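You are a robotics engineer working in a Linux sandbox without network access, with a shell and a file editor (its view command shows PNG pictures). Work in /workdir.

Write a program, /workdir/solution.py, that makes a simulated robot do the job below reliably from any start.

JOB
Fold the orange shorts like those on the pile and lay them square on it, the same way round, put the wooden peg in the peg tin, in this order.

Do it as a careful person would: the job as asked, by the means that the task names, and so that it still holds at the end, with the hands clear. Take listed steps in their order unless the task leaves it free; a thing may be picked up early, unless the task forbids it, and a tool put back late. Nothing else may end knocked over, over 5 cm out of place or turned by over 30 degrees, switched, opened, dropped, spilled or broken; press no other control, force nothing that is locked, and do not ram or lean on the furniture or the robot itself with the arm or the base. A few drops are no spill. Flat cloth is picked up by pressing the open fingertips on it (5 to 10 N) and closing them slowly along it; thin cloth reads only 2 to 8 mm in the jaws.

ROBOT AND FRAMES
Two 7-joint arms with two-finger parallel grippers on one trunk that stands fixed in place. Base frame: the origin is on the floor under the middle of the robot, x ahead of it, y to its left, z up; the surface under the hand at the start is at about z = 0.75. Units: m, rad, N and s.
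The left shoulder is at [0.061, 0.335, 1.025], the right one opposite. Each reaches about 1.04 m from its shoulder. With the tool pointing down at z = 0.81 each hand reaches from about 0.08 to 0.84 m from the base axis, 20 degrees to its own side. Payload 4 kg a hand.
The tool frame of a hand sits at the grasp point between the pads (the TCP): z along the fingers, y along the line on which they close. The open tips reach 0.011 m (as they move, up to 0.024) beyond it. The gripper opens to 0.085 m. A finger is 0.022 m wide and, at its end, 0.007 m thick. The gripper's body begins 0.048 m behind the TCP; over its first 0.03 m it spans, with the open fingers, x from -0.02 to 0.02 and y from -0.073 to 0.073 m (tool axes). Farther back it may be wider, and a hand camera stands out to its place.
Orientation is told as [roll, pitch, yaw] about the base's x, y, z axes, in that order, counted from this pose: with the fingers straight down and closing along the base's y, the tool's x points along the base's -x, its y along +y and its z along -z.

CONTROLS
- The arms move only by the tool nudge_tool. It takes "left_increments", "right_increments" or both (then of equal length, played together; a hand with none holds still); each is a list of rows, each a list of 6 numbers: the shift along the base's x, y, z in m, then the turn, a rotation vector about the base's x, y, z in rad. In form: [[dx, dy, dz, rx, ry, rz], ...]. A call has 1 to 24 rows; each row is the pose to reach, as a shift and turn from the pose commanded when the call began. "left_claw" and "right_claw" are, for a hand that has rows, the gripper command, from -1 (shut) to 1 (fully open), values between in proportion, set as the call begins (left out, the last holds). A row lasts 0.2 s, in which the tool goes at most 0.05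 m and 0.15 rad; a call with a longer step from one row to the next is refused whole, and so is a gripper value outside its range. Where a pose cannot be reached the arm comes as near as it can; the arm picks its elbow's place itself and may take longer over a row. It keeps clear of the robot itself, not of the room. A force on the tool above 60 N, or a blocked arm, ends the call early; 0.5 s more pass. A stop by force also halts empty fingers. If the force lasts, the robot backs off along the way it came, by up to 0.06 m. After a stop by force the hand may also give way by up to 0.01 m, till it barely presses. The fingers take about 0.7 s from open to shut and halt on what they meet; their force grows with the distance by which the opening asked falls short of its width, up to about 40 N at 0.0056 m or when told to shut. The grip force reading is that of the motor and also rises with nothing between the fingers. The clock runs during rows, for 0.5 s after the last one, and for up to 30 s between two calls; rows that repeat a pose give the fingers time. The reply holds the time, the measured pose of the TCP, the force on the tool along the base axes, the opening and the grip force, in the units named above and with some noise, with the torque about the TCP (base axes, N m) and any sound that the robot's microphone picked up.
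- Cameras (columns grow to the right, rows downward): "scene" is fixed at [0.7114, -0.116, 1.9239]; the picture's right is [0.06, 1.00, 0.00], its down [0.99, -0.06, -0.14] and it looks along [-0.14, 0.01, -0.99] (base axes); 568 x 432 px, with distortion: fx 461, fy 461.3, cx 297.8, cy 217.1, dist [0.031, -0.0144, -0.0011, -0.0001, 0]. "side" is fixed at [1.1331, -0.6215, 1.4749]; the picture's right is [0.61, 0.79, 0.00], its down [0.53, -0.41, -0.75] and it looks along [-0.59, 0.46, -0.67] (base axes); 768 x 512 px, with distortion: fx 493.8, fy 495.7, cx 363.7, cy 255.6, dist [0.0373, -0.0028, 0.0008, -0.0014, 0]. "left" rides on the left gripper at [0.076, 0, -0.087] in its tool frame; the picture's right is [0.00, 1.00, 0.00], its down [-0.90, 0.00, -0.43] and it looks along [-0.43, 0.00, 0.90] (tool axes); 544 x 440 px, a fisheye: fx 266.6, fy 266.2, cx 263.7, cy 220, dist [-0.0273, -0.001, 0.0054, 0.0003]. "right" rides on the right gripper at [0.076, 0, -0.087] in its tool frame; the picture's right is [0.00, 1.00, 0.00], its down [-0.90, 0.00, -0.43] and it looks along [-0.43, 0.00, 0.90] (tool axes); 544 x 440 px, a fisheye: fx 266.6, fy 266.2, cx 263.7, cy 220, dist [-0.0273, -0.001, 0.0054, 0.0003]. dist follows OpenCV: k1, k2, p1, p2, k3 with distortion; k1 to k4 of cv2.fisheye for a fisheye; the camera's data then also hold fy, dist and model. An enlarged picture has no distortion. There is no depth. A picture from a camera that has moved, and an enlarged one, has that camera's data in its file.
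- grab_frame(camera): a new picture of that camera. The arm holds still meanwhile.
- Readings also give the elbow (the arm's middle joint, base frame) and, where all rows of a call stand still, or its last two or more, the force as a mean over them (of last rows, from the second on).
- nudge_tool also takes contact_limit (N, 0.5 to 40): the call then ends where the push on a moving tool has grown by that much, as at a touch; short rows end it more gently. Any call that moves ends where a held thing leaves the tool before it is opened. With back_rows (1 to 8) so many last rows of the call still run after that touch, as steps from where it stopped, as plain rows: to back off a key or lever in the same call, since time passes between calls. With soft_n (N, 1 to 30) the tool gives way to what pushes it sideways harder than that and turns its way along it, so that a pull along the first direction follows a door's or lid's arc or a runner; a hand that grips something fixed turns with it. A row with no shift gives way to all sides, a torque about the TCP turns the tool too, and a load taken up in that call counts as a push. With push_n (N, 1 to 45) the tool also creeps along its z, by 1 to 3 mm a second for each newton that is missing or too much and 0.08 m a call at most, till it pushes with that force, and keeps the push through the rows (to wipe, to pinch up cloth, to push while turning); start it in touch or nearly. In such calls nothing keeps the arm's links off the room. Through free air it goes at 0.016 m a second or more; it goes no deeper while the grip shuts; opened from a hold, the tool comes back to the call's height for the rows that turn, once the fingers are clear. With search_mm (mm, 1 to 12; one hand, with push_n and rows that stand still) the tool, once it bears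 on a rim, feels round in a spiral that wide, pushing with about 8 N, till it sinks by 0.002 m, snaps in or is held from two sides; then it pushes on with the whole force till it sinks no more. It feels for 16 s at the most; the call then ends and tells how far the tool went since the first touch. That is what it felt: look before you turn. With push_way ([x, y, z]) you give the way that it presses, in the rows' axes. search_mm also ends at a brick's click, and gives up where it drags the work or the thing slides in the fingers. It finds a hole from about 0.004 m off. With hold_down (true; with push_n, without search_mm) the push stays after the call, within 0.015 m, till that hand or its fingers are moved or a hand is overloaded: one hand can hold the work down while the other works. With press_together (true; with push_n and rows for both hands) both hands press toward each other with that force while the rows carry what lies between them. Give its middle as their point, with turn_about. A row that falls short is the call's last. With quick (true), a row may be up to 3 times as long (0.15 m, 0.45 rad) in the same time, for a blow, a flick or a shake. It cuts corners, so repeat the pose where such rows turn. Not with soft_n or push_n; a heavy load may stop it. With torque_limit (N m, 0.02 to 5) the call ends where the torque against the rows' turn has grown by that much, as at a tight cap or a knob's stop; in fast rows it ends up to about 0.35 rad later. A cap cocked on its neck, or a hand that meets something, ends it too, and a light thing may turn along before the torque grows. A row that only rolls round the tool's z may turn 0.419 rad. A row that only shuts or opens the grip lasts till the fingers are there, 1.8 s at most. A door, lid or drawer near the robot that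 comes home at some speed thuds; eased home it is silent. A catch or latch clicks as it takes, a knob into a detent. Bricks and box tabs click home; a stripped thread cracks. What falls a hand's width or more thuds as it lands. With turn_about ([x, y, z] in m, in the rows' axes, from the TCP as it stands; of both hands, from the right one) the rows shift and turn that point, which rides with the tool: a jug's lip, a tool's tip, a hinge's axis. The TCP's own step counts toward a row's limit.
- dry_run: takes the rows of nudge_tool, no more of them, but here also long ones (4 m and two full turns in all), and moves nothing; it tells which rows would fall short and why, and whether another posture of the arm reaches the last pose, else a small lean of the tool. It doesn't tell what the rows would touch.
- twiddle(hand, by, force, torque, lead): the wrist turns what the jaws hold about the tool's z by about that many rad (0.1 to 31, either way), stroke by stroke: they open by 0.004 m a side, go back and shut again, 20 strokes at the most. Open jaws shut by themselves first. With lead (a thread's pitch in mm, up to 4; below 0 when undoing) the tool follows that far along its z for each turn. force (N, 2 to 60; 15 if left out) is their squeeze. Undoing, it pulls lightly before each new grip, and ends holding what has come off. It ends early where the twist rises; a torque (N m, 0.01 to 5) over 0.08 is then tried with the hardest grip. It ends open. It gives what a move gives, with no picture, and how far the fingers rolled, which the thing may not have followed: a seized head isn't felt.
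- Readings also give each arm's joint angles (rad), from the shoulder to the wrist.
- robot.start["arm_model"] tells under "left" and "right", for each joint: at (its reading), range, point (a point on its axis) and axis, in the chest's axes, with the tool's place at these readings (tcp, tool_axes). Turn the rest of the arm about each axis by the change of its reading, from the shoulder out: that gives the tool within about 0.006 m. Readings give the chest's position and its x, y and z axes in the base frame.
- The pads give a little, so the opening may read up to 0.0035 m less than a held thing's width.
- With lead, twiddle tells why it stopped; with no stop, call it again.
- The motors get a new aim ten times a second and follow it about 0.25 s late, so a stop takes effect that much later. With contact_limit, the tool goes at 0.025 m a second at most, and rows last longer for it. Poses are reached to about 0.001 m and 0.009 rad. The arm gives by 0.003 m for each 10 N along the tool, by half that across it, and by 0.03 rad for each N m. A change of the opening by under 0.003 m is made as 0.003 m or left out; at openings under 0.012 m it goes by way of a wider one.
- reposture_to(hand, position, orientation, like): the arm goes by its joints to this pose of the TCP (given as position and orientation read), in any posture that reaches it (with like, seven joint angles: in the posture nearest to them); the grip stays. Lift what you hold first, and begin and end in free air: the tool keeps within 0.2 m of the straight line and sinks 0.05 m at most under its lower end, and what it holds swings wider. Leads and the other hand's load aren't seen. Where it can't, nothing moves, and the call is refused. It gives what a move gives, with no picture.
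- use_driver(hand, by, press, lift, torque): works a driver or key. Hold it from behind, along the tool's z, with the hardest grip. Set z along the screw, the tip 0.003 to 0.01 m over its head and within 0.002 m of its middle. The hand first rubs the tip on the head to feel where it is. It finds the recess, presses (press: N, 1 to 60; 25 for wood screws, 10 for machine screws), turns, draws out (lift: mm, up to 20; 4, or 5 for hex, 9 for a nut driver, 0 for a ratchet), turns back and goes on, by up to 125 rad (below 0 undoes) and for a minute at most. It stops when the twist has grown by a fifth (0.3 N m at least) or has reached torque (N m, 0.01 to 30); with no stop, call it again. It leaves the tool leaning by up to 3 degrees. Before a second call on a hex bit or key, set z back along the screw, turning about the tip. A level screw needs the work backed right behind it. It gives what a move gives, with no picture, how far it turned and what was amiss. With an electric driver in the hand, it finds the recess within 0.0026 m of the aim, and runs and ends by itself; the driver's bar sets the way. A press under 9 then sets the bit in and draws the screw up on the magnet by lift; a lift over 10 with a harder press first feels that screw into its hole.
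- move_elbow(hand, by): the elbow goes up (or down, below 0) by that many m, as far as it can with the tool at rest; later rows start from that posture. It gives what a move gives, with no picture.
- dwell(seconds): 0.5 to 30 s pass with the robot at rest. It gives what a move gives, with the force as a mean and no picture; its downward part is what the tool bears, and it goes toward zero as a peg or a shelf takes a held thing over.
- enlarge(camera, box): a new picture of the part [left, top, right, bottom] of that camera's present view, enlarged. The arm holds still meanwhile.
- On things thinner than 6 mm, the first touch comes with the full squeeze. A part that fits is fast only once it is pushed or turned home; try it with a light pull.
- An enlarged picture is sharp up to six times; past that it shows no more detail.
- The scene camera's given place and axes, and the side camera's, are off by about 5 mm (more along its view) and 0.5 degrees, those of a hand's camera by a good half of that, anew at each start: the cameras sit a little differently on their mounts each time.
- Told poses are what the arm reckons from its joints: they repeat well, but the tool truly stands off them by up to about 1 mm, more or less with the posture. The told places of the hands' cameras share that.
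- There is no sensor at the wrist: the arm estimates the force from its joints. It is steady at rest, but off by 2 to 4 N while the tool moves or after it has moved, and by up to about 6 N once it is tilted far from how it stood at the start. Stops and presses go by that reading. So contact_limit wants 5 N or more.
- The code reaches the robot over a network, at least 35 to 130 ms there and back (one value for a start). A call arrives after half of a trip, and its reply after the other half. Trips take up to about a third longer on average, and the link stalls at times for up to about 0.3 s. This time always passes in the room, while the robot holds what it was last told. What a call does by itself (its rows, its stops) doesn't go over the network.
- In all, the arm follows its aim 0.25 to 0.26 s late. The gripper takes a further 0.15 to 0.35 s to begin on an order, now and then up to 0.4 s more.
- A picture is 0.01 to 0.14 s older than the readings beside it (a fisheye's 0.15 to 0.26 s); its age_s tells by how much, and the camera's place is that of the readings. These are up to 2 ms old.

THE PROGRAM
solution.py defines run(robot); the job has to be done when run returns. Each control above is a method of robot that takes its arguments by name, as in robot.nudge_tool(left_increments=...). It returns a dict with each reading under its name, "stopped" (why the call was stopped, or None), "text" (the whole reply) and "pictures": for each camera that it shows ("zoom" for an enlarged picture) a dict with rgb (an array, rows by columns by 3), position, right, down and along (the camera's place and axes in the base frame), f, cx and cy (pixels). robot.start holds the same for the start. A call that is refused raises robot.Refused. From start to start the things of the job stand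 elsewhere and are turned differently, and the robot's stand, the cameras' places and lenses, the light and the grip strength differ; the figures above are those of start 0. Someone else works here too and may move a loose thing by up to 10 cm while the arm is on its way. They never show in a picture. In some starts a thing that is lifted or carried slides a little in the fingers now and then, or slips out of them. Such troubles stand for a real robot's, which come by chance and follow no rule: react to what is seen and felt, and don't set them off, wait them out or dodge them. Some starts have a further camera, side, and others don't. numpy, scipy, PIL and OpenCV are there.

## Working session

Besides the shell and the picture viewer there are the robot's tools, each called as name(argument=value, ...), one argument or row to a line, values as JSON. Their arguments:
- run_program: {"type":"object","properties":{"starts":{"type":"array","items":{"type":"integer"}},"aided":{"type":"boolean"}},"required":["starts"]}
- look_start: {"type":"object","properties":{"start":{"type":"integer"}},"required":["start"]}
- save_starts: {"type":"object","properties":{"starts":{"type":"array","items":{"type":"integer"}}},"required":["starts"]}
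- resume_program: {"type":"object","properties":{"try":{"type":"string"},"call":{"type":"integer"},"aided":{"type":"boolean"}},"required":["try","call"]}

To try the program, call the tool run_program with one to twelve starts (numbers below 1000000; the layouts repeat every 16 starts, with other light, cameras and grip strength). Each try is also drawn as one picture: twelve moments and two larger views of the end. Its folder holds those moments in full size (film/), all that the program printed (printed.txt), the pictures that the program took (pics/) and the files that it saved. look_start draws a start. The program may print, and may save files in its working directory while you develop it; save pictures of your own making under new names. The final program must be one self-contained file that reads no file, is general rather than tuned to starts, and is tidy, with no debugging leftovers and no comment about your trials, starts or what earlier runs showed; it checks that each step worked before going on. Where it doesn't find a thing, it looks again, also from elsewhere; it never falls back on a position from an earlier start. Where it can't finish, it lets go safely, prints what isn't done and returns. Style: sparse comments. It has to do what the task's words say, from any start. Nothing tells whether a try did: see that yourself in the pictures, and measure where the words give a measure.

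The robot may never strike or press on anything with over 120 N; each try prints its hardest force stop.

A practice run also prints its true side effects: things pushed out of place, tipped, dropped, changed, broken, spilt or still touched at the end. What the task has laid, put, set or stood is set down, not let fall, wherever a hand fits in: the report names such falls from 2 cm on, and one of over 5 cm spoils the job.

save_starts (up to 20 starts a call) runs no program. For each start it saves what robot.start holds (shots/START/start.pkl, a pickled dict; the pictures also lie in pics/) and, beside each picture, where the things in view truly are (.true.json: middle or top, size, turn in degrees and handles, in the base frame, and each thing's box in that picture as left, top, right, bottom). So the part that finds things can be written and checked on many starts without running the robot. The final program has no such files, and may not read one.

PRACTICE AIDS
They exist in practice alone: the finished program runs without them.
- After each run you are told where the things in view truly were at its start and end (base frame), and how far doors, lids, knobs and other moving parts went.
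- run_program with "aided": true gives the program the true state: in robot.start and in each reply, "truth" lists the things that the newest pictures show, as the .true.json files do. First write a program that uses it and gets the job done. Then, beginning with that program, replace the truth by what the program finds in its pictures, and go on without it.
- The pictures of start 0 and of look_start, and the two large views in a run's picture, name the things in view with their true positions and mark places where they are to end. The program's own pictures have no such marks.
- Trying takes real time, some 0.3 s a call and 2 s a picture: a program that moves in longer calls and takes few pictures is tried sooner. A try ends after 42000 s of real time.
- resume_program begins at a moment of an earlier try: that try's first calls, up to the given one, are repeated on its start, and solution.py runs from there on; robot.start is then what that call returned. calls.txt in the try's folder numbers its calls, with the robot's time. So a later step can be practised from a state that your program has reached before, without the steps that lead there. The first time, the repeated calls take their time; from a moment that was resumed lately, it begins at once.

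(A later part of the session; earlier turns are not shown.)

```bash
cd /workdir; cat dev/parts/b_see.py dev/parts/c_rig.py
```

```text
class Picture:
    def __init__(self, pic):
        self.rgb = np.asarray(pic["rgb"])
        self.p = np.array(pic["position"], float)
        self.r = np.array([pic["right"], pic["down"], pic["along"]], float)
        self.f = np.array([pic["f"], pic.get("fy", pic["f"])], float)
        self.c = np.array([pic["cx"], pic["cy"]], float)

    def flat(self, xy=GRID, z=TABLE):
        """The picture laid on the plane z, and where it shows that plane rather than the fingers."""
        v = ((np.dstack([xy, np.full(xy.shape[:2], z)]) - self.p) @ self.r.T).astype(np.float32)
        tan = v[..., :2] / np.maximum(v[..., 2:], 1e-3)
        uv = (tan * self.f + self.c).astype(np.float32)
        step = np.linalg.norm(xy[0, 1] - xy[0, 0]) * self.f[0] / (self.p[2] - z)
        rgb = cv2.GaussianBlur(self.rgb, (0, 0), 0.35 * step) if step > 1.5 else self.rgb
        rgb = cv2.remap(rgb, uv[..., 0], uv[..., 1], cv2.INTER_LINEAR)
        inside = ((uv > 1) & (uv < np.array(self.rgb.shape[1::-1]) - 2)).all(-1)
        across, down = np.abs(tan[..., 0]), tan[..., 1]
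        fingers = (down > 0.7) | (down > 0.12) & (across > 0.27) & (across < 0.45 + 1.1 * down)
        return rgb, inside & ~fingers


def grow(mask, n):
    return cv2.dilate(mask.astype(np.uint8), cv2.getStructuringElement(cv2.MORPH_ELLIPSE, (2 * n + 1,) * 2)) > 0


def shrink(mask, n):
    return ~grow(~mask, n)


def blobs(mask):
    n, labels, stats, _ = cv2.connectedComponentsWithStats(mask.astype(np.uint8))
    return [labels == k + 1 for k in np.argsort(-stats[1:, 4])[:12]]


def solid(mask):
    """The largest blob, with its small holes filled."""
    if not mask.any():
        return mask
    mask = blobs(mask)[0]
    for hole in blobs(~mask)[1:]:
        if hole.sum() * RES ** 2 < 0.001:
            mask |= hole
    return mask


def chroma(rgb):
    c = np.log(cv2.GaussianBlur(rgb.astype(np.float32), (0, 0), 0.6) + 4)
    return c[..., 0] - c[..., 1], c[..., 1] - c[..., 2], c[..., 1]


def tint(rgb):
    """Colour against that of the table's wood: log red/green and log green/blue."""
    rg, gb, light = chroma(rgb)
    wood = (light > 4.4) & (gb > 0.15) & (gb < 0.6) & (rg > 0.02) & (rg < 0.33) & (rgb[..., 0] < 253)
    if wood.sum() < 200:
        return rg - 0.2, gb - 0.38
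    return rg - np.median(rg[wood]), gb - np.median(gb[wood])


def is_orange(rgb):
    rg, gb = tint(rgb)
    return (rg - 0.6 * gb > 0.11) & (rg > 0.09) & (gb > -0.14) & (rgb[..., 0] > 35)


def is_green(rgb):
    rg, gb = tint(rgb)
    return (rg < -0.17) & (gb > -0.2) & (rgb[..., 1] > 30)


def is_blue(rgb):
    rg, gb = tint(rgb)
    return (rg + gb < -0.85) & (rgb[..., 2] > 40)


def agreed(views, test):
    """Where the colour test holds in every view that shows the place."""
    yes, no = np.zeros((2,) + GRID.shape[:2], bool)
    for rgb, valid in views:
        mask = test(rgb)
        yes |= mask & valid
        no |= ~mask & valid
    return grow(shrink(yes & ~no, 1), 1)


def cell(pts):
    return (np.asarray(pts) - ORIGIN) / RES


def paint(outline):
    mask = np.zeros(GRID.shape[:2], np.uint8)
    return cv2.fillPoly(mask, [np.round(cell(outline)[:, ::-1] * 16).astype(np.int32)], 1, shift=4) > 0


def distance(mask):
    """Signed distance to the mask's edge in m, below 0 inside it."""
    inner, outer = (cv2.distanceTransform(m.astype(np.uint8), cv2.DIST_L2, 5) for m in (mask, ~mask))
    return RES * np.where(mask, 0.5 - inner, outer - 0.5)


def sample(field, pts):
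    return map_coordinates(field, np.moveaxis(cell(pts), -1, 0), order=1, mode="nearest")


def placed(poses, pts):
    c, s = np.cos(poses[:, 2:]), np.sin(poses[:, 2:])
    return np.stack([poses[:, :1] + c * pts[:, 0] - s * pts[:, 1], poses[:, 1:2] + s * pts[:, 0] + c * pts[:, 1]], -1)


def fit(dist, edge, poses, inner=None, scale=0.01):
    """The pose that best lays the edge points on a blob's edge (and the inner ones inside it), and its misfit, 0 to 1."""
    poses = np.array(poses, float)
    pts = edge if inner is None else np.vstack([edge, inner])
    free = np.arange(len(pts)) >= len(edge)
    slopes = np.gradient(cv2.GaussianBlur(dist, (0, 0), 1.5), RES)
    for s in np.geomspace(4 * scale, scale, 14):
        p = placed(poses, pts)
        r = sample(dist, p)
        gx, gy = (sample(g, p) for g in slopes)
        arm = p - poses[:, None, :2]
        jac = np.stack([gx, gy, gy * arm[..., 0] - gx * arm[..., 1]], -1)
        w = np.where(free & (r < 0), 0, 1 / (1 + (r / s) ** 2) ** 2)
        normal = np.einsum("npi,np,npj->nij", jac, w, jac) + np.diag([0.05, 0.05, 0.005])
        poses -= np.linalg.solve(normal, np.einsum("npi,np->ni", jac, w * r)[..., None])[..., 0]
    r = sample(dist, placed(poses, pts))
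    r = np.where(free, np.maximum(r, 0), r)
    misfit = (r * r / (r * r + scale * scale)).sum(1) / len(edge)
    k = np.argmin(misfit)
    return np.r_[poses[k, :2], wrap(poses[k, 2])], float(misfit[k])


def fit_shape(mask, shape, angles=np.arange(0, 2 * PI, PI / 12)):
    edge = along(shape, closed=True)
    middle = GRID[mask].mean(0)
    poses = [np.r_[middle - place(np.array([0, 0, a]), edge.mean(0)), a] for a in angles]
    return fit(distance(mask), edge, poses)


def strays(mask, outline):
    """How far the blob falls short of the outline at the worst, and how far it sticks out of it."""
    return float(sample(distance(mask), along(outline, 0.01, closed=True)).max()), float(distance(paint(outline))[mask].max())


class Tip:
    """A corner of the cloth's outline; cover is the share of a disc around it that the cloth fills."""

    def __init__(self, p, inward, cover):
        self.p, self.inward, self.cover = p, inward, cover
        self.kind = None


def tips(mask, radius=0.04):
    n = int(radius / RES)
    i, j = np.mgrid[-n:n + 1, -n:n + 1]
    disc = (i * i + j * j <= n * n).astype(np.float32)
    disc /= disc.sum()
    rim = max(cv2.findContours(mask.astype(np.uint8), cv2.RETR_EXTERNAL, cv2.CHAIN_APPROX_NONE)[0], key=len)[:, 0]
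    rim = rim[:, 1], rim[:, 0]
    cover, di, dj = (cv2.filter2D(mask.astype(np.float32), -1, disc * np.float32(w))[rim] for w in (1, i, j))
    found = []
    for k in np.argsort(cover):
        if cover[k] > 0.47:
            break
        if all(norm(GRID[rim][k] - t.p) > radius for t in found):
            found.append(Tip(GRID[rim][k], unit([di[k], dj[k]]), float(cover[k])))
    return found


def box_of(pts):
    """Middle, length, width and direction of the tightest rectangle around the points."""
    middle, (a, b), angle = cv2.minAreaRect(np.float32(pts * 1000))
    return np.array(middle) / 1000, max(a, b) / 1000, min(a, b) / 1000, np.radians(angle) + (PI / 2 if a < b else 0)


def patch(middle, half, res):
    steps = np.arange(-half, half, res)
    return middle[:2] + np.stack(np.meshgrid(steps, steps, indexing="ij"), -1)


def peg_shapes(picture, middle, half):
    """Peg-sized spots of sharp detail on the soft grain of the wood: (score, middle, direction), best first."""
    xy = patch(middle, half, 0.001)
    rgb, valid = picture.flat(xy, TABLE + 0.007)
    dark = rgb[..., 0] < 0.7 * np.median(rgb[..., 0][valid])
    valid &= ~grow(shrink(is_orange(rgb) | is_blue(rgb) | is_green(rgb) & dark, 4), 14)
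    light = np.log(rgb[..., 1].astype(np.float32) + 10)
    sharp = np.abs(cv2.GaussianBlur(light, (0, 0), 0.8) - cv2.GaussianBlur(light, (0, 0), 2.0))
    sharp = cv2.GaussianBlur(sharp, (0, 0), 2.0) * shrink(valid, 6)
    if not sharp.any():
        return []
    floor = np.median(sharp[sharp > 0])
    found = []
    for blob in blobs(shrink(grow(sharp > 3 * floor, 3), 3)):
        core = blob & (sharp > 0.4 * np.percentile(sharp[blob], 95))
        centre, length, width, angle = box_of(xy[core])
        if 0.055 < length < 0.1 and 0.008 < width < 0.04:
            found.append((float(sharp[core].mean() / floor), centre, angle))
    return sorted(found, key=lambda f: -f[0])


class Rig:
    """The arms, grippers and hand cameras."""

    def __init__(self, robot):
        self.robot = robot
        self.last = robot.start
        self.truth = None  #D

    def place(self, h):
        return np.array(self.last[h + "_position"], float)

    def axes(self, h):
        return Rotation.from_euler("xyz", self.last[h + "_orientation"]).as_matrix() @ DOWN

    def pose(self, h):
        p, r = self.place(h), self.axes(h)
        lean = unit(r[:2, 2]) * np.arccos(np.clip(-r[2, 2], -1, 1))
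        upright = rotv([-lean[1], lean[0], 0]) @ r @ DOWN
        middle = natural_yaw(h, p)
        return np.r_[p, middle + wrap(heading(upright[:, 0]) - middle), lean]

    def width(self, h):
        return self.last[h + "_gripper_width"]

    def rows(self, h, path):
        p0, r0 = self.place(h), self.axes(h)
        p, r, rows = p0, r0, []
        for q in path:
            shift, turn = q[:3] - p, turn_between(r, frame(q))
            p = p + shift * min(1.0, 0.049 / max(norm(shift), 1e-9))
            r = rotv(turn * min(1.0, 0.147 / max(norm(turn), 1e-9))) @ r
            rows.append([float(v) for v in np.r_[p - p0, turn_between(r0, r)]])
        return rows

    def play(self, paths, gaps=None, **options):
        """Runs the paths, a pose a row; gaps are the openings to set as they begin."""
        count = len(next(iter(paths.values())))
        calls = -(-count // 24)
        for k in range(calls):
            part = {h: path[k * count // calls:(k + 1) * count // calls] for h, path in paths.items()}
            args = {h + "_increments": self.rows(h, path) for h, path in part.items()}
            if gaps and k == 0:
                args.update({h + "_claw": float(np.clip(g / 0.0425 - 1, -1, 1)) for h, g in gaps.items()})
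            t0 = time.time()  #D
            self.last = self.robot.nudge_tool(**args, **options)
            self.note("n%d %s" % (len(part[next(iter(part))]), "".join(o[0] for o in options)), t0)  #D
            if self.last["stopped"]:
                if "contact_limit" in options and "left the tool" not in self.last["stopped"]:
                    return True
                raise Trouble(self.last["stopped"])
            if not options and any(norm(self.place(h) - path[-1][:3]) > 0.03 for h, path in part.items()):
                raise Trouble("a hand fell short")
        return False

    def go(self, goals, speed=0.045, gaps=None, rest=0, **options):
        """Moves through the poses, leaning the tools where reach asks for it. True if a touch ended it."""
        ways = {h: np.atleast_2d(g) for h, g in goals.items()}
        paths = {h: [] for h in ways}
        now = {h: self.pose(h) for h in ways}
        for k in range(len(next(iter(ways.values())))):
            n = 1 + int(max(max(norm(w[k, :3] - now[h][:3]) / 0.1, abs(w[k, 3] - now[h][3]) / 0.5) for h, w in ways.items()))
            knots = {h: np.array([now[h]] + [ease(h, q) for q in np.linspace(now[h], w[k], n + 1)[1:]]) for h, w in ways.items()}
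            effort = np.max([[max(norm(b[:3] - a[:3]) / speed, norm(turn_between(frame(a), frame(b))) / 0.135, 1e-3)
                              for a, b in zip(q, q[1:])] for q in knots.values()], axis=0)
            marks = np.r_[0, np.cumsum(effort)]
            steps = np.linspace(0, marks[-1], int(np.ceil(marks[-1] - 0.05)) + 1 + (marks[-1] <= 0.05))[1:]
            for h, q in knots.items():
                paths[h] += list(np.stack([np.interp(steps, marks, c) for c in q.T], 1))
                now[h] = q[-1]
        return self.play({h: path + [now[h]] * rest for h, path in paths.items()}, gaps, **options)

    def stay(self, gaps, rows=1, **options):
        self.play({h: [self.pose(h)] * rows for h in gaps}, gaps, **options)

    def repose(self, h, q):
        t0 = time.time()  #D
        self.last = self.robot.reposture_to(
            hand=h, position=[float(v) for v in q[:3]], like=[float(v) for v in posture(h, q)[1]],
            orientation=[float(v) for v in Rotation.from_matrix(frame(q) @ DOWN).as_euler("xyz")])
        self.note("repose", t0)  #D

    def zoom(self, h, pts=None, margin=0.03, z=TABLE):
        """An enlarged picture of the points on the table, or of all that the hand's camera has ahead of it."""
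        box = [90, 0, 437, 300]
        if pts is not None:
            pts = np.atleast_2d(pts)[:, :2]
            pts = np.vstack([pts + margin * way(a) for a in np.arange(4) * PI / 2])
            v = (np.c_[pts, np.full(len(pts), z)] - self.place(h)) @ self.axes(h) - [0.076, 0, -0.087]
            v = v @ np.array([[0, 1, 0], [-0.9, 0, -0.43], [-0.43, 0, 0.9]]).T
            off = np.linalg.norm(v[:, :2], axis=1, keepdims=True) + 1e-9
            angle = np.arctan2(off, v[:, 2:])
            uv = 266.5 * v[:, :2] / off * angle * (1 - 0.027 * angle ** 2) + [263.7, 220]
            low = np.clip(uv.min(0), 0, [500, 396])
            box = np.r_[low, np.clip(uv.max(0), low + 40, [543, 439])]
        reply = self.robot.enlarge(camera=h, box=[int(b) for b in box])
        self.truth = next((t for t in reply.get("truth") or [] if "own_corners" in t), self.truth)  #D
        return Picture(reply["pictures"]["zoom"])
#D
    def note(self, what, t0):  #D
        extra = [l[:150] for l in self.last["text"].split("\n") if l and not l.startswith(("clock", "left_", "right_", "chest")) and "joints allow" not in l and "mean force" not in l]  #D
        log("  %s %.0fs t%.1f" % (what, time.time() - t0, self.last["clock"]), *["%s %s w%.1f F%.0f" % (h[0], " ".join("%.3f" % v for v in self.place(h)), 1000 * self.width(h), norm(self.last[h + "_ft_force"])) for h in HANDS], *extra)  #D
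```

```bash
cd /workdir; cat dev/parts/d_job.py
```

```text
class Job:
    def __init__(self, robot):
        self.rig = Rig(robot)
        self.pile = self.tin = self.peg = self.site = None
        self.shots = 0  #D
        self.variant = VARIANT(robot)  #D

    # Looking

    def to_survey(self):
        self.rig.go({h: pose((0.47, 0.2 * SIDE[h]), 1.25, PI, (0.3, 0)) for h in HANDS}, gaps=dict.fromkeys(HANDS, 0.085))

    def park(self, h):
        return pose((0.38, 0.5 * SIDE[h]), 1.15)

    def over(self, h, p, height):
        """The pose from which the hand's camera has p, height below it, in the clear part of its view."""
        return pose(np.asarray(p)[:2] - [0.046, 0], TABLE + height - 0.1, PI, (0.2, 0))

    def look_at_cloth(self):
        self.to_survey()
        wide = [self.rig.zoom(h).flat() for h in HANDS]
        mask = solid(agreed(wide, is_orange))
        if mask.sum() * RES ** 2 < 0.01:
            raise Trouble("the shorts are not in view")
        self.pictures = [self.rig.zoom(h, GRID[mask][::20], 0.04) for h in HANDS]
        views = [p.flat(z=TABLE + 0.003) for p in self.pictures]
        mask = solid(agreed(views, is_orange) & grow(mask, 16))
        self.shots += 1  #D
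        t = self.rig.truth  #D
        log("LOOK %d area %.3f" % (self.shots, mask.sum() * RES ** 2), t and ([np.round(c, 3).tolist() for c in t["own_corners"]], t["neck"], t["lies_open"], t["top_z"]))  #D
        pickle.dump(dict(mask=np.packbits(mask), truth=t, pics=[vars(p) for p in self.pictures], site=self.site, pile=self.pile), open("look%02d.pkl" % self.shots, "wb"))  #D
        return mask

    def find_pile(self, near=None):
        if near is None:
            green = solid(agreed([self.rig.zoom("right").flat(z=PILE_TOP)], is_green) & (GRID[..., 0] > 0.24))
            if green.sum() * RES ** 2 < 0.02:
                raise Trouble("the pile is not in view")
            near = GRID[green].mean(0)
        self.rig.go({"right": self.over("right", near, 0.42)})
        green = solid(agreed([self.rig.zoom("right", near, 0.24, PILE_TOP).flat(z=PILE_TOP)], is_green))
        found, misfit = fit_shape(green, FOLDED)
        log("PILE", found.round(3), round(misfit, 2))  #D
        if misfit > 0.4:
            raise Trouble("the pile's outline is unclear")
        self.pile = found
        self.pile_dist = distance(paint(place(found, FOLDED))) - 0.008

    def find_tin(self, near=None):
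        picture = self.rig.zoom("left", near, 0.16)
        xy = patch(near, 0.16, 0.001) if near is not None else GRID
        rgb, valid = picture.flat(xy, TABLE + 0.028)
        for blob in blobs(grow(is_blue(rgb) & valid & (xy[..., 0] > 0.22), 1)):
            middle, length, width, angle = box_of(xy[blob])
            if 0.075 < length < 0.135 and 0.05 < width < 0.105:
                log("TIN", middle.round(3), round(length, 3), round(width, 3), round(np.degrees(angle)))  #D
                return np.r_[middle, angle]
        return None

    def find_peg(self, spots, half):
        found = []
        for spot in spots:
            found += peg_shapes(self.rig.zoom("left", spot, half), np.asarray(spot), half)
        if not found:
            return None
        score, middle, angle = max(found, key=lambda f: f[0])
        log("PEG", middle.round(3), round(np.degrees(angle)), [round(f[0]) for f in found])  #D
        return np.r_[middle, angle]

    def survey(self):
        for h in HANDS:
            self.rig.repose(h, self.park(h))
        self.rig.go({h: self.over(h, (0.47, 0.35 * SIDE[h]), 0.55) for h in HANDS}, gaps=dict.fromkeys(HANDS, 0.085))
        self.tin = self.find_tin()
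        self.peg = self.find_peg([(0.52, 0.25), (0.52, 0.45)], 0.2)
        self.find_pile()
        self.choose_site()

    def choose_site(self):
        """Where to spread the shorts: waistband to the right, clear of the other things, corners in reach."""
        poses = np.array([(x, y, a) for x in np.arange(0.6, 0.86, 0.01) for y in np.arange(-0.4, 0.01, 0.01)
                          for a in np.radians(np.arange(85, 131, 5))])
        edge = placed(poses, np.vstack([along(WHOLE, 0.035, closed=True), along(0.7 * WHOLE + [0.08, 0], 0.05, closed=True)]))
        short = lambda have, want: np.maximum(want - have, 0) ** 2
        cost = 0.7 * short(sample(self.pile_dist, edge).min(1), 0.05) + 1e-3 * (poses[:, 2] - 1.9) ** 2
        for thing, size, margin, weight in ((self.tin, (0.05, 0.038), 0.045, 8), (self.peg, (0.036, 0.009), 0.03, 1)):
            if thing is not None:
                dist = distance(paint(place(thing, np.array([[1, 1], [1, -1], [-1, -1], [-1, 1]]) * size)))
                cost += weight * short(sample(dist, edge).min(1), margin)
        near_edge = place(self.pile, FOLDED)[:, 0].min()
        cost += 2 * short(edge[..., 0].min(1), min(near_edge, 0.32)) + 2 * short(0.96, edge[..., 0].max(1))
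        far = placed(poses, np.array([WAIST, HEM]) * [1, -1])
        for k, h in enumerate(("right", "left")):
            reach = np.linalg.norm(far[:, k] - SHOULDER[h][:2], axis=1)
            cost += 0.25 * short(0.8, reach) + 10 * short(0.875, reach)
        crotch, hip = np.moveaxis(placed(poses, np.array([[CROSS_FOLD, 0.03], [CROSS_FOLD, 0.25]])) - SHOULDER["left"][:2], 1, 0)
        cost += 0.5 * short((hip[:, 0] * crotch[:, 1] - hip[:, 1] * crotch[:, 0]) / np.linalg.norm(crotch, axis=1), 0.17)
        self.site = poses[np.argmin(cost)]
        log("SITE", self.site.round(3), "cost %.5f" % cost.min())  #D

    # Taking and leaving cloth

    def floor(self, p):
        """The height that the fingertips must stay above to open at p."""
        by_tin = self.tin is not None and norm(p[:2] - self.tin[:2]) < 0.1
        return PILE_TOP - 0.008 if by_tin or sample(self.pile_dist, p[None, :2])[0] < 0.05 else TABLE

    def grip_on(self, h, tip, dist, closing=None, end=None, gap=0.045):
        """The best (cost, pose) to pinch at a tip; end is (place, turn) where the hand is to take it."""
        want = heading(tip.inward) if closing is None else heading(closing) - PI / 2
        middle = natural_yaw(h, tip.p)
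        options = []
        for yaw in middle + wrap(want + np.radians(np.arange(0, 360, 15)) - middle):
            cost = 0.2 * abs(wrap(2 * (yaw - want))) / 2 + 0.08 * abs(yaw - middle)
            if end is not None:
                cost += 0.4 * max(abs(yaw + end[1] - natural_yaw(h, end[0])) - 2.0, 0)
            if abs(yaw - middle) < 2.1:
                options.append((cost, yaw))
        best = None
        for cost, yaw in sorted(options):
            if best and cost >= best[0]:
                break
            fingers = np.outer([1, -1], way(yaw + PI / 2)) * (gap / 2 + 0.002)
            inset = next((s for s in np.arange(0.018, 0.04, 0.002)
                          if sample(dist, tip.p + s * tip.inward + fingers).max() < -0.002), 0.04)
            p = tip.p + inset * tip.inward
            beside = sample(self.pile_dist, p + 1.4 * fingers)
            if beside.max() > -0.015 and beside.min() < 0.012:
                continue
            q = least_lean(h, p, PILE_TOP if beside.max() < 0 else TABLE, yaw, gap)
            if q is not None and (best is None or cost + norm(q[4:]) < best[0]):
                best = cost + norm(q[4:]), q
        return best

    def pinch(self, grips, gap=0.045, clear=0.04, force=6, slack=True):
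        """Presses the open fingertips on the cloth and shuts them; gives the thickness in each hand."""
        rig = self.rig
        ways = {h: [pose(rig.place(h) + 0.6 * (q[:3] - rig.place(h)), max(rig.place(h)[2] - 0.2, 0.98), q[3], q[4:]),
                    raised(q, clear + 0.06), raised(q, clear)] for h, q in grips.items()}
        for h in HANDS:
            if h not in grips:
                ways[h] = [self.park(h)] * 3
        rig.go(ways, gaps=dict.fromkeys(grips, gap))
        rig.go({h: raised(q, -0.001) for h, q in grips.items()}, contact_limit=force)
        if len(grips) == 2:
            now = {h: rig.pose(h) for h in HANDS}
            for h in HANDS:
                toward = unit(grips[OTHER[h]][:2] - grips[h][:2])
                now[h] = shifted(now[h], slack * toward * gap / 2 * abs(way(grips[h][3] + PI / 2) @ toward))
            rig.go(now, speed=0.012, push_n=force)
        rig.stay(dict.fromkeys(grips, 0.0), rows=2, push_n=force)
        held = {h: rig.width(h) for h in grips}
        if min(held.values()) < 0.001:
            raise Trouble("the fingers shut on nothing")
        return held

    def check_held(self, hands):
        if any(self.rig.width(h) < 0.001 for h in hands):
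            raise Trouble("the cloth slipped out")

    def release(self, hands, brush=None, gap=0.045):
        rig = self.rig
        rig.stay(dict.fromkeys(hands, gap))
        ways = {}
        for h in hands:
            q = rig.pose(h) if brush is None else shifted(rig.pose(h), brush[h])
            ways[h] = [q, q - np.r_[0.03 * frame(q)[:, 2], 0, 0, 0], raised(q, 0.06) - np.r_[0.05 * frame(q)[:, 2], 0, 0, 0]]
        rig.go(ways, speed=0.03)

    def let_go(self):
        """Lowers whatever the hands still hold onto the free part of the table and opens them."""
        rig = self.rig
        holding = [h for h in HANDS if 0.001 < rig.width(h) < 0.03]
        goals = {}
        for h in HANDS:
            q = rig.pose(h)
            goals[h] = q if h in holding else raised(q, max(0.95 - q[2], 0))
            if h in holding and q[2] > 0.88:
                goals[h] = pose((0.78, np.clip(q[1], 0.2 * SIDE[h] - 0.25, 0.2 * SIDE[h] + 0.25)), 0.83, natural_yaw(h, q))
        try:
            rig.go(goals, gaps={h: 0.045 for h in HANDS if h not in holding})
        except Trouble:
            pass
        self.release(HANDS)

    def carry(self, bars, splay=0.0, **options):
        """Takes the line between the hands through the bars, each (left point, right point), the tools turning with it."""
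        rig = self.rig

        def describe(left, right, near):
            line = left - right
            return np.r_[(left + right) / 2, near + wrap(heading(line) - near), norm(line[:2]), line[2]]

        now = describe(rig.place("left"), rig.place("right"), PI / 2)
        ways = {h: [] for h in HANDS}
        for left, right in bars:
            goal = describe(left, right, PI / 2)
            for b in np.linspace(now, goal, 2 + int(abs(goal[3] - now[3]) / 0.4))[1:]:
                for h in HANDS:
                    p = b[:3] + SIDE[h] * np.r_[b[4] * way(b[3]), b[5]] / 2
                    middle = natural_yaw(h, p)
                    yaw = np.clip(b[3] + self.twist[h], middle - 2.45, middle + 2.45)
                    ways[h].append(pose(p, p[2], yaw, -SIDE[h] * splay * way(b[3])))
            now = goal
        touched = rig.go(ways, **options)
        self.check_held(HANDS)
        return touched

    def take_two(self, grips, **options):
        held = self.pinch(grips, **options)
        angle = PI / 2 + wrap(heading(grips["left"][:2] - grips["right"][:2]) - PI / 2)
        self.twist = {h: grips[h][3] - angle for h in HANDS}
        return held

    def stretch(self, most):
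        """Draws the hands apart until the cloth is taut; gives their distance."""
        rig = self.rig
        line = rig.place("left") - rig.place("right")
        step = unit(line[:2]) * max(most - norm(line), 0.002) / 2
        taut = rig.go({h: shifted(rig.pose(h), SIDE[h] * step) for h in HANDS}, speed=0.02, contact_limit=6)
        self.check_held(HANDS)
        span = norm(rig.place("left") - rig.place("right"))
        log("SPAN %.3f from %.3f" % (span, norm(line)), taut)  #D
        return span - 0.012 * taut

    # Spreading

    def strip(self, h, q, toward):
        """Hangs the shorts from one corner and lays them out in a strip that ends on the side toward."""
        rig = self.rig
        self.pinch({h: q}, clear=0.05)
        pile = place(self.pile, FOLDED)
        x = float(np.clip(pile[:, 0].max() + 0.14, 0.78, 0.85))
        y = toward * (0.48 if toward == SIDE[h] else 0.14)
        y = max(y, pile[:, 1].min() + 0.03)
        top = np.array([0.68, y - 0.62 * toward])
        first = q[:2] + 0.3 * (top - q[:2])
        rig.go({h: [pose(first, 1.15, q[3]), pose(top, 1.5, natural_yaw(h, top))]}, rest=2)
        self.check_held([h])
        yaw = natural_yaw(h, (x, y))
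        rig.go({h: [pose((x - 0.02, y - 0.4 * toward), 1.2, yaw), pose((x, y), 0.8, yaw)]})
        self.release([h])

    def hold_up(self, grips):
        """Hangs the shorts from two corners, taut; gives the span."""
        rig = self.rig
        self.take_two(grips)
        left, right = rig.place("left"), rig.place("right")
        middle, half = (left + right) / 2, min(norm(left - right), 0.62) / 2
        turn = PI / 2 + 0.5 * wrap(heading(left - right) - PI / 2)
        first = np.array([min(middle[0], 0.7), 0.7 * middle[1], 1.1])
        second = np.array([0.68, self.site[1] + 0.22, 1.3])
        self.carry([(first + at(half * way(turn), 0), first - at(half * way(turn), 0)),
                    (second + [0, half, 0], second - [0, half, 0])])
        return self.stretch(0.7)

    def lay_outward(self, span):
        y, half = self.site[1] + 0.27, np.array([0, span / 2, 0])
        self.carry([(np.array([x, y, z]) + half, np.array([x, y, z]) - half) for x, z in ((0.55, 1.35), (0.45, 1.27), (0.89, 0.8))])
        self.release(HANDS)

    def lay_on_site(self, span):
        """With a side seam held, waist in the right hand: drags the shorts in over the far table onto the site."""
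        waist, hem = place(self.site, [WAIST, HEM])
        seam, out = unit(hem - waist), way(self.site[2] - PI / 2)
        ends = [(waist + hem) / 2 + 0.02 * out + s * span / 2 * seam for s in (1, -1)]
        right = ends[1] + 0.4 * out
        right[0] = min(right[0], 0.96)
        self.carry([(at(right + [-0.03, 0] + span * way(1.62), 1.36), at(right + [-0.03, 0], 1.36))], rest=1)
        self.carry([(at(right + span * seam, 1.1), at(right, 1.1)), [at(p, self.floor(p) + 0.037) for p in ends]])
        self.release(HANDS, {h: 0.025 * SIDE[h] * seam for h in HANDS})

    def pull_side(self, grips, lie, side):
        """Lifts one side seam by its ends, stretches it and lays it where it belongs."""
        rig = self.rig
        self.take_two(grips)
        waist, hem = place(lie, np.array([WAIST, HEM]) * [1, side])
        seam, out = unit(hem - waist), way(lie[2] + side * PI / 2)
        half = norm(rig.place("left") - rig.place("right")) / 2
        middle = (waist + hem) / 2
        bar = lambda d, z, half: (at(middle + d * out + half * seam, z), at(middle + d * out - half * seam, z))
        self.carry([bar(-0.07, TABLE + 0.13, half)])
        half = self.stretch(0.45) / 2
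        low = bar(-0.005, 0, half)
        self.carry([bar(-0.03, TABLE + 0.08, half), [at(p, self.floor(p) + 0.037) for p in low]], speed=0.03)
        self.release(HANDS, {h: 0.025 * SIDE[h] * seam for h in HANDS})

    def pair(self, left, right, dist, along_line=False):
        line = left.p - right.p
        turn = PI / 2 + 0.3 - (PI / 2 + wrap(heading(line) - PI / 2))
        grips = {h: self.grip_on(h, t, dist, line if along_line else None, ((0.55, 0.15 * SIDE[h]), turn))
                 for h, t in zip(HANDS, (left, right))}
        if None in grips.values():
            return None
        grips = {h: g[1] for h, g in grips.items()}
        log("PAIR gap %.3f" % arm_gap(grips), left.p.round(2), right.p.round(2))  #D
        return grips if arm_gap(grips) > 0.14 else None

    def lie_of(self, mask):
        """The pose of the spread shorts, judged by the near half."""
        dist = distance(mask)
        starts = [self.site + [dx, dy, da] for dx in (-0.04, 0, 0.04) for dy in (-0.04, 0, 0.04) for da in (-0.15, 0, 0.15)]
        near, misfit = fit(dist, along(np.vstack([[[0, -0.1]], HALF[1:]])), starts)
        return near, misfit

    def spread(self):
        last, pulls = None, 0
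        for _ in range(12):
            try:
                mask = self.look_at_cloth()
                dist, found = distance(mask), tips(mask)
                known = {}
                for name, c in zip(("H0", "H1", "W0", "W1"), self.rig.truth["own_corners"]):
                    t = min(found, key=lambda t: norm(t.p - c[:2]))
                    if norm(t.p - c[:2]) < (0.06 if last in ("site", "pull") else 0.04) and t.kind is None:
                        t.kind, known[name] = name, t
                sides = SIDES
                log("KNOWN", last, {k: t.p.round(2).tolist() for k, t in known.items()})
                if last in ("site", "pull"):
                    whole, misfit = fit_shape(mask, WHOLE, self.site[2] + np.array([-0.3, 0, 0.3]))
                    lie, near_misfit = self.lie_of(mask)
                    log("WHOLE", whole.round(3), round(misfit, 2), "NEAR", lie.round(3), round(near_misfit, 2))
                    worst = strays(mask, place(whole, WHOLE))
                    log("STRAYS %.3f %.3f" % worst)
                    if max(worst) < 0.025 or (pulls >= 2 and max(worst) < 0.06):
                        return whole
                    off = {}
                    for w, h in sides:
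                        if w in known and h in known:
                            side = 1 if (known[w].p + known[h].p - 2 * lie[:2]) @ way(lie[2] + PI / 2) > 0 else -1
                            off[side] = norm(np.array([known[w].p, known[h].p]) - place(lie, np.array([WAIST, HEM]) * [1, side])), w, h
                    if pulls < 3 and off and (-1 in off):
                        side = max(off, key=lambda s: off[s][0])
                        grips = self.pair(known[off[side][2]], known[off[side][1]], dist, True)
                        if grips:
                            log("PULL", side)
                            pulls, last = pulls + 1, "pull"
                            self.pull_side(grips, lie, side)
                            continue
                pulls, grips = 0, None
                for w, h in sides:
                    if not grips and w in known and h in known and norm(known[w].p - known[h].p) > 0.25:
                        grips = self.pair(known[h], known[w], dist, True)
                if grips:
                    log("SIDE HOLD")
                    last = "site"
                    self.lay_on_site(self.hold_up(grips))
                    continue
                waists = [t for k, t in known.items() if k[0] == "W"]
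                hems = [t for k, t in known.items() if k[0] == "H"]
                if last == "strip":
                    pairs = [(a, b) for a in hems for b in waists + hems if a.p[1] - b.p[1] > 0.4]
                    for a, b in pairs:
                        grips = grips or self.pair(a, b, dist)
                    if grips:
                        log("END HOLD")
                        last = "ends"
                        self.lay_outward(self.hold_up(grips))
                        continue
                options = []
                for t in found[:5] + waists + hems:
                    toward = -1 if t in waists else 1 if t in hems else 0
                    for h in HANDS:
                        grip = self.grip_on(h, t, dist)
                        if grip:
                            fresh = last == "strip" and norm(t.p - self.left_at) < 0.12
                            cost = t.cover + 0.1 * grip[0] - 0.5 * (t in waists) - 0.25 * (t in hems) + 0.1 * (toward == -SIDE[h]) + 0.45 * fresh
                            options.append((cost, h, grip[1], toward or SIDE[h]))
                _, h, q, toward = min(options, key=lambda o: o[0])
                log("STRIP", h, q.round(2), toward)
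                last = None
                self.strip(h, q, toward)
                last, self.left_at = "strip", self.rig.place(h)[:2]
            except Trouble as trouble:
                log("TROUBLE", trouble)  #D
                last = None if last in ("ends", "strip") else last
                self.let_go()
        raise Trouble("the shorts would not lie flat")

    # Folding

    def fold_in_half(self, lie):
        rig = self.rig
        gap, drop = self.variant["gap"], self.variant["drop"]
        inset = gap / 2 + 0.008
        spots = {"right": WAIST + [inset, -0.013], "left": HEM + [-inset, -0.018]}
        grips = {h: least_lean(h, place(lie, s * [1, -1]), TABLE, lie[2] + PI / 2, gap) for h, s in spots.items()}
        if any(q is None for q in grips.values()):
            raise Trouble("the far corners are out of reach")
        log("HALF", self.pinch(grips, gap, clear=0.015))
        inward, ways = way(lie[2] + PI / 2), {}
        for h in HANDS:
            q = rig.pose(h)
            tip = q[:3] + 0.022 * frame(q)[:, 2]
            radius = (lie[:2] - tip[:2]) @ inward
            crease = tip[:2] + radius * inward
            rise = self.floor(crease + radius * inward) - TABLE + drop
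            ways[h] = [raised(q, 0.02)]
            for a in np.linspace(0, PI, 7)[1:]:
                end = a / PI
                reach = radius - self.variant["short"] * end
                ways[h].append(pose(crease - reach * np.cos(a) * inward, TABLE + 0.03 + rise * end + 0.8 * reach * np.sin(a), q[3]))
        rig.go(ways, speed=0.035)
        self.check_held(HANDS)
        self.release(HANDS, {h: 0.03 * inward + 0.02 * SIDE[h] * way(lie[2]) for h in HANDS}, gap)

    def lay_on_pile(self, lie):
        """Lifts the half-folded shorts by the line of the cross fold and lays them on the pile, waistband on top."""
        rig = self.rig
        gap, splay, across = 0.05, 0.2, {"left": 0.028, "right": 0.25}
        target = self.pile
        turn = wrap(target[2] + PI - lie[2])
        grips = {}
        for h, v in across.items():
            p, end = place(lie, [CROSS_FOLD, v]), place(target, [0, -v])
            yaw = min((lie[2] + k * PI - PI / 2 for k in (-1, 0, 1, 2)),
                      key=lambda a: max(abs(a - natural_yaw(h, p)), abs(a + turn - natural_yaw(h, end))))
            side = SIDE[h] * np.sign(way(yaw) @ way(lie[2] + PI / 2))
            grips[h] = touching(p, TABLE + 0.004, yaw, side * splay, gap)
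        held = self.take_two(grips, gap=gap, clear=0.02, force=self.variant["force"], slack=False)
        log("RIDGE", held)
        span = norm(rig.place("left") - rig.place("right")) + 0.003
        middle = (across["left"] + across["right"]) / 2
        bar = lambda a, z: [at(place(target, [a, s * span / 2 - middle]), z) for s in (1, -1)]
        self.carry([[raised(rig.pose(h), 0.3)[:3] for h in HANDS], bar(0.36, PILE_TOP + 0.3)], splay, speed=0.035, rest=2)
        rig.robot.grab_frame(camera="scene")  #D
        rig.zoom("left"); rig.zoom("right")  #D
        self.carry([bar(0.07, PILE_TOP + 0.07), bar(0.025, PILE_TOP + 0.024 + 0.016)], splay, speed=0.025)
        self.release(HANDS, {h: -self.variant["brush"] * way(target[2]) for h in HANDS}, gap)

    def look_at_pile(self):
        middle = place(self.pile, FOLDED).mean(0)
        self.rig.go({"right": self.over("right", middle, 0.42), "left": self.park("left")}, gaps=dict.fromkeys(HANDS, 0.085))
        picture = self.rig.zoom("right", middle, 0.26, PILE_TOP)
        mask = solid(agreed([picture.flat(z=PILE_TOP + 0.01)], is_orange))
        found, misfit = fit_shape(mask, FOLDED, self.pile[2] + np.array([-0.2, 0, 0.2]))
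        log("ON PILE", (found - self.pile).round(3), round(misfit, 2), self.rig.truth)  #D
        pickle.dump(dict(mask=np.packbits(mask), truth=self.rig.truth, pics=[vars(picture)], pile=self.pile), open("pile%02d.pkl" % self.shots, "wb"))  #D
        return found, misfit

    # The peg

    def put_peg(self):
        rig = self.rig
        rig.go({"left": self.over("left", (self.peg[:2] + self.tin[:2]) / 2, 0.4), "right": self.park("right")})
        tin = self.find_tin(self.tin[:2])
        peg = self.find_peg([self.peg[:2]], 0.17)
        middle = natural_yaw("left", peg)
        yaw = middle + wrap(2 * (peg[2] - middle)) / 2
        grip = touching(peg[:2], TABLE, yaw, 0, 0.04)
        rig.go({"left": [raised(grip, 0.1), raised(grip, 0.015)]}, gaps={"left": 0.04})
        rig.go({"left": raised(grip, 0.003)}, contact_limit=6)
        rig.stay({"left": 0.0})
        log("PEG HELD", rig.width("left"))  #D
        middle = natural_yaw("left", tin)
        drop = pose(tin, grip[2] + 0.006, middle + wrap(2 * (tin[2] - middle)) / 2)
        rig.go({"left": [raised(grip, 0.08), raised(drop, 0.075), raised(drop, 0.015)]}, speed=0.03)
        rig.go({"left": raised(drop, -0.002)}, contact_limit=6)
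        rig.stay({"left": 0.028})
        rig.go({"left": [raised(drop, 0.08), self.over("left", tin, 0.3)]})
        rig.zoom("left", tin[:2], 0.09)


def run(robot):
    job = Job(robot)
    job.survey()
    if job.peg is None or job.tin is None: log("MISSING", job.peg, job.tin)  #D
    try:
        lie = job.spread()
        job.fold_in_half(lie)
        mask = job.look_at_cloth()
        lie, misfit = fit_shape(mask, HALF, lie[2] + np.array([-0.2, 0, 0.2]))
        log("HALF FIT", lie.round(3), round(misfit, 2))
        job.lay_on_pile(lie)
        job.look_at_pile()
    except Trouble as trouble:
        print("not done:", trouble)
        log("TROUBLE", trouble)
        job.let_go()
    job.put_peg()
```

```bash
cd /workdir; cat dev/parts/x_dev.py dev/build.py dev/looks.py; cat dev/fake2.py
```

```text
SIDES = [("W1", "H0"), ("W0", "H1")]  #D
def VARIANT(robot):  #D
    import os, re  #D
    m = re.search(r"start(\d+)", os.getcwd())  #D
    k = int(m.group(1)) if m else 0  #D
    v = dict(gap=(0.045, 0.034)[k % 2], drop=(0.008, 0.025)[k // 2 % 2], short=0.015, force=(6, 9)[k // 2 % 2], brush=(0.0, 0.04)[k % 2])  #D
    log("VARIANT", k, v)  #D
    return v  #D
import sys,re,glob
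src=''.join(open(f).read() for f in sorted(glob.glob('/workdir/dev/parts/*.py')))
if 'final' in sys.argv:
    src=''.join(l for l in src.splitlines(True) if not l.rstrip().endswith('#D'))
    src=re.sub(r'\n{4,}','\n\n\n',src).rstrip()+'\n'
open('/workdir/solution.py','w').write(src)
print(len(src.splitlines()),'lines')
import sys,glob,pickle,re; sys.path.insert(0,'/workdir')
import numpy as np,cv2
import solution as S
def load(f):
    d=pickle.load(open(f,'rb')); d['mask']=np.unpackbits(d['mask'])[:372*720].reshape(372,720)>0
    P=[]
    for v in d['pics']:
        p=S.Picture.__new__(S.Picture); p.__dict__.update(v); P.append(p)
    d['pics']=P; return d
def acts(run):
    out={};k=0
    for l in open(f'/workdir/runs/{run}/log.txt'):
        if l.startswith('LOOK'): k=int(l.split()[1]); out[k]=[]
        elif k and l.startswith(('STRIP','END','SIDE','PULL','TROUBLE','SPAN','HALF ','RIDGE','ACT')):
            w=l.split(); out[k].append(w[1] if w[0]=='SPAN' else 'T:'+w[2][:5]+w[3][:4] if w[0]=='TROUBLE' and len(w)>3 else ' '.join(w[1:3]) if w[0]=='ACT' else w[0][:4]+(w[1][:2] if w[0] in('PULL','STRIP') else ''))
    return out
def tile(f,size=300,half=0.42,text=''):
    d=load(f); m=d['mask']; pts=S.GRID[m]; c=(pts.min(0)+pts.max(0))/2; res=2*half/size
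    xy=c+np.stack(np.meshgrid((np.arange(size)-size/2)*res,(np.arange(size)-size/2)*res,indexing='ij'),-1)
    p=d['pics'][0 if c[1]>0 or len(d['pics'])<2 else 1]; im=np.ascontiguousarray(p.flat(xy,0.753)[0][...,::-1])
    px=lambda q:(int((q[1]-c[1])/res+size/2),int((q[0]-c[0])/res+size/2))
    t=d['truth']
    if t:
        for n,q in zip('HhwW',t['own_corners']): cv2.circle(im,px(q),2,(255,255,255),-1); cv2.putText(im,n,px(q),0,0.4,(0,0,0),1)
        text='%.2f '%t['lies_open']+text
    cv2.putText(im,text,(2,12),0,0.42,(0,0,0),3); cv2.putText(im,text,(2,12),0,0.42,(255,255,0),1)
    return im
if __name__=='__main__':
    size,cols,lo,hi=map(int,sys.argv[1:5]); rows=[]
    for run in sys.argv[5:]:
        A=acts(run); ims=[tile(f,size,text='%s.%d '%(run.split('start')[1],k+1)+' '.join(A.get(k+1,[]))) for k,f in enumerate(sorted(glob.glob(f'/workdir/runs/{run}/look*.pkl'))) if lo<=k+1<=hi]
        ims+=[np.zeros((size,size,3),np.uint8)]*(-len(ims)%cols)
        rows+=[np.hstack(ims[i:i+cols]) for i in range(0,len(ims),cols)]
    cv2.imwrite('/tmp/s.png',np.vstack(rows))
import sys,os,pickle,json,glob,time,numpy as np,cv2
from scipy.spatial.transform import Rotation as Rot
sys.path.insert(0,'/workdir')
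import solution as S
PILES={1:(0.312,-0.248,0.341),4:(0.40,-0.15,0.0),6:(0.36,-0.399,0.333),7:(0.496,-0.131,-0.158),8:(0.387,-0.239,0.051),9:(0.346,-0.292,0.228)}
def layout(s):
    th={}
    for f in glob.glob(f'/workdir/shots/{s}/pics/*.true.json'):
        for t in json.load(open(f))['things']:
            if t['name']!='folded shorts' or t['centre'][2]>0.77: th[t['name']]=t
    if s in PILES: pile=np.array(PILES[s])
    else:
        t=th['folded shorts']; a=np.radians(t['yaw']+90); pile=np.r_[np.array(t['centre'][:2])-S.place(np.array([0,0,a]),[0.139,-0.1585]),a]
    return pile,np.r_[(th['peg tin'].get('top') or th['peg tin']['centre'])[:2],np.radians(th['peg tin']['yaw'])],np.r_[th['wooden peg']['centre'][:2],np.radians(th['wooden peg']['yaw'])],th['orange walking shorts']
BOX=np.array([[1,1],[1,-1],[-1,-1],[-1,1]])
class Fake:
    class Refused(Exception): pass
    def __init__(s,i):
        s.start=pickle.load(open(f'/workdir/shots/{i}/start.pkl','rb')); s.st=dict(s.start); s.st['text']=''
        s.pile,s.tin,s.peg,t=layout(i); s.set(np.array(t['centre'][:2])+0.12*np.array([S.way(a)*(1+0.25*(k%2)) for k,a in enumerate(np.arange(8)*np.pi/4)]),[[0,0]]*4); s.tight=[]; s.span=0.6; s.what=''
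    def set(s,poly,corners,z=0.752): s.cloth=poly; s.z=z; s.truth=dict(own_corners=[list(c)+[0.75] for c in corners],neck=0,lies_open=0,top_z=0)
    def nudge_tool(s,**k):
        s.st=dict(s.st); s.st['stopped']=None; P={}
        for h in S.HANDS:
            p0=np.array(s.st[h+'_position']); r0=Rot.from_euler('xyz',s.st[h+'_orientation'])
            rows=np.array(k.get(h+'_increments',[[0]*6]),float); assert len(rows)<=24
            if h+'_increments' in k:
                n=len(rows); assert np.linalg.norm(np.diff(np.r_[[np.zeros(3)],rows[:,:3]],axis=0),axis=1).max()<=0.05
                if 'contact_limit' in k and len(k)==3 and abs(rows[-1,2])<1e-3:
                    d=np.linalg.norm(np.array(s.st0['left'])-s.st0['right']); rows=rows*np.clip((s.span-d)/2/np.linalg.norm(rows[-1,:3]),0,1); s.st['stopped']='force'
            P[h]=[]
            for r in rows:
                s.st[h+'_position']=list(p0+r[:3]); s.st[h+'_orientation']=list((Rot.from_rotvec(r[3:])*r0).as_euler('xyz'))
                g=S.Rig(s); g.last=s.st; P[h].append(g.pose(h))
            rooms=[S.posture(h,q)[0] for q in P[h]]
            if min(rooms)<0.02: s.tight.append((s.what,h,round(min(rooms),2),P[h][np.argmin(rooms)].round(2).tolist()))
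            if h+'_claw' in k: s.st[h+'_gripper_width']=max(0.004,(k[h+'_claw']+1)*0.0425)
        gaps=[S.arm_gap({h:P[h][min(i,len(P[h])-1)] for h in S.HANDS}) for i in range(0,n,2)]
        if min(gaps)<0.15: s.tight.append((s.what,'gap',round(min(gaps),3)))
        s.st0={h:s.st[h+'_position'] for h in S.HANDS}
        s.st['clock']+=0.5+0.2*n
        return s.st
    def reposture_to(s,hand,position,orientation,like):
        s.st=dict(s.st); s.st[hand+'_position']=position; s.st[hand+'_orientation']=orientation; return s.st
    def grab_frame(s,camera): return {}
    def dwell(s,seconds): return s.st
    def enlarge(s,camera,box):
        R=Rot.from_euler('xyz',s.st[camera+'_orientation']).as_matrix()@S.DOWN
        p=np.array(s.st[camera+'_position'])+R@[0.076,0,-0.087]; ax=np.array([[0,1,0],[-0.9028,0,-0.43],[-0.43,0,0.9028]])@R.T
        c=(np.array([[box[i],box[j]] for i in (0,2) for j in (1,3)])-[263.7,220])/266.5; t=np.linalg.norm(c,axis=1,keepdims=True); c=np.clip(c/t*np.tan(np.minimum(t*(1+.027*t*t),1.4)),-2.14,2.14)
        lo,hi=c.min(0),c.max(0); f=544/(hi-lo).max(); cc=272-f*(lo+hi)/2
        im=np.full((544,544,3),(215,175,120),np.uint8)
        for poly,z,col in [(S.place(s.pile,S.FOLDED),0.782,(110,125,80)),(S.place(s.tin,BOX*(0.05,0.038)),0.778,(60,95,150)),(S.place(s.peg,BOX*(0.036,0.008)),0.757,(250,225,160)),(s.cloth,s.z,(205,120,75))]:
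            v=(np.c_[poly,np.full(len(poly),z)]-p)@ax.T; cv2.fillPoly(im,[np.round((v[:,:2]/np.maximum(v[:,2:],0.02)*f+cc)*16).astype(np.int32)],col,cv2.LINE_AA,4)
        im=np.clip(im+np.random.normal(0,1.5,im.shape),0,255).astype(np.uint8)
        return {'pictures':{'zoom':dict(rgb=im,position=p,right=ax[0],down=ax[1],along=ax[2],f=f,cx=cc[0],cy=cc[1])},'truth':[s.truth]}
def hook(name,after=None):
    f=getattr(S.Job,name)
    if hasattr(f,'orig'): f=f.orig
    def g(self,*a,**k):
        self.rig.robot.what=name; out=f(self,*a,**k)
        if after: after(self,self.rig.robot,*a)
        return out
    g.orig=f; setattr(S.Job,name,g)
def a_strip(j,r,h,q,toward):
    e=j.rig.place(h)[:2]; o=e-[0,0.64*toward]; m=(e+o)/2
    r.set(np.array([e,m+[0.12,0],o,m-[0.12,0]]),[o,m,e,m] if toward<0 else [e,m,o,m]); r.span=0.62
def a_out(j,r,span):
    L,R=j.rig.place('left')[:2]+[0.04,0],j.rig.place('right')[:2]+[0.04,0]; T=R+[-0.43,0.14]
    r.set(np.array([L,R,R+[-0.25,0],T,T+[0.08,0.25],T+[0.26,0.2],L+[-0.2,-0.15]]),[L,T,R,(L+R)/2]); r.span=0.41
def flat(r,lie,bend=0):
    P=S.WHOLE.copy(); P[8:10]+=[-bend,0]
    c=S.place(lie,P); r.set(c,[c[4],c[8],c[-1],c[0]])
if __name__=='__main__':
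    hook('strip',a_strip); hook('lay_outward',a_out); hook('lay_on_site',lambda j,r,span:flat(r,j.site,0.1)); hook('pull_side',lambda j,r,g,lie,side:flat(r,lie))
    hook('fold_in_half',lambda j,r,lie:r.set(S.place(lie,S.HALF),[[0,0]]*4)); hook('lay_on_pile',lambda j,r,lie:r.set(S.place(j.pile,S.FOLDED),[[0,0]]*4,0.792)); hook('put_peg'); hook('hold_up'); hook('survey')
    for i in map(int,sys.argv[1:]):
        d=f'/tmp/fk/start{i}'; os.makedirs(d,exist_ok=True); os.chdir(d); open('log.txt','w')
        r=Fake(i); t=time.time(); S.run(r)
        L=open('log.txt').read().split('\n')
        print(i,'clock %.0f cpu %.0f'%(r.st['clock'],time.time()-t),[l[:46] if l.startswith(('SITE','TROUBLE','ON PILE')) else l.split()[0] for l in L if l.startswith(('SITE','TROUBLE','STRIP','END','SIDE','PULL','ON PILE'))])
        for x in r.tight: print('    ',x)
```

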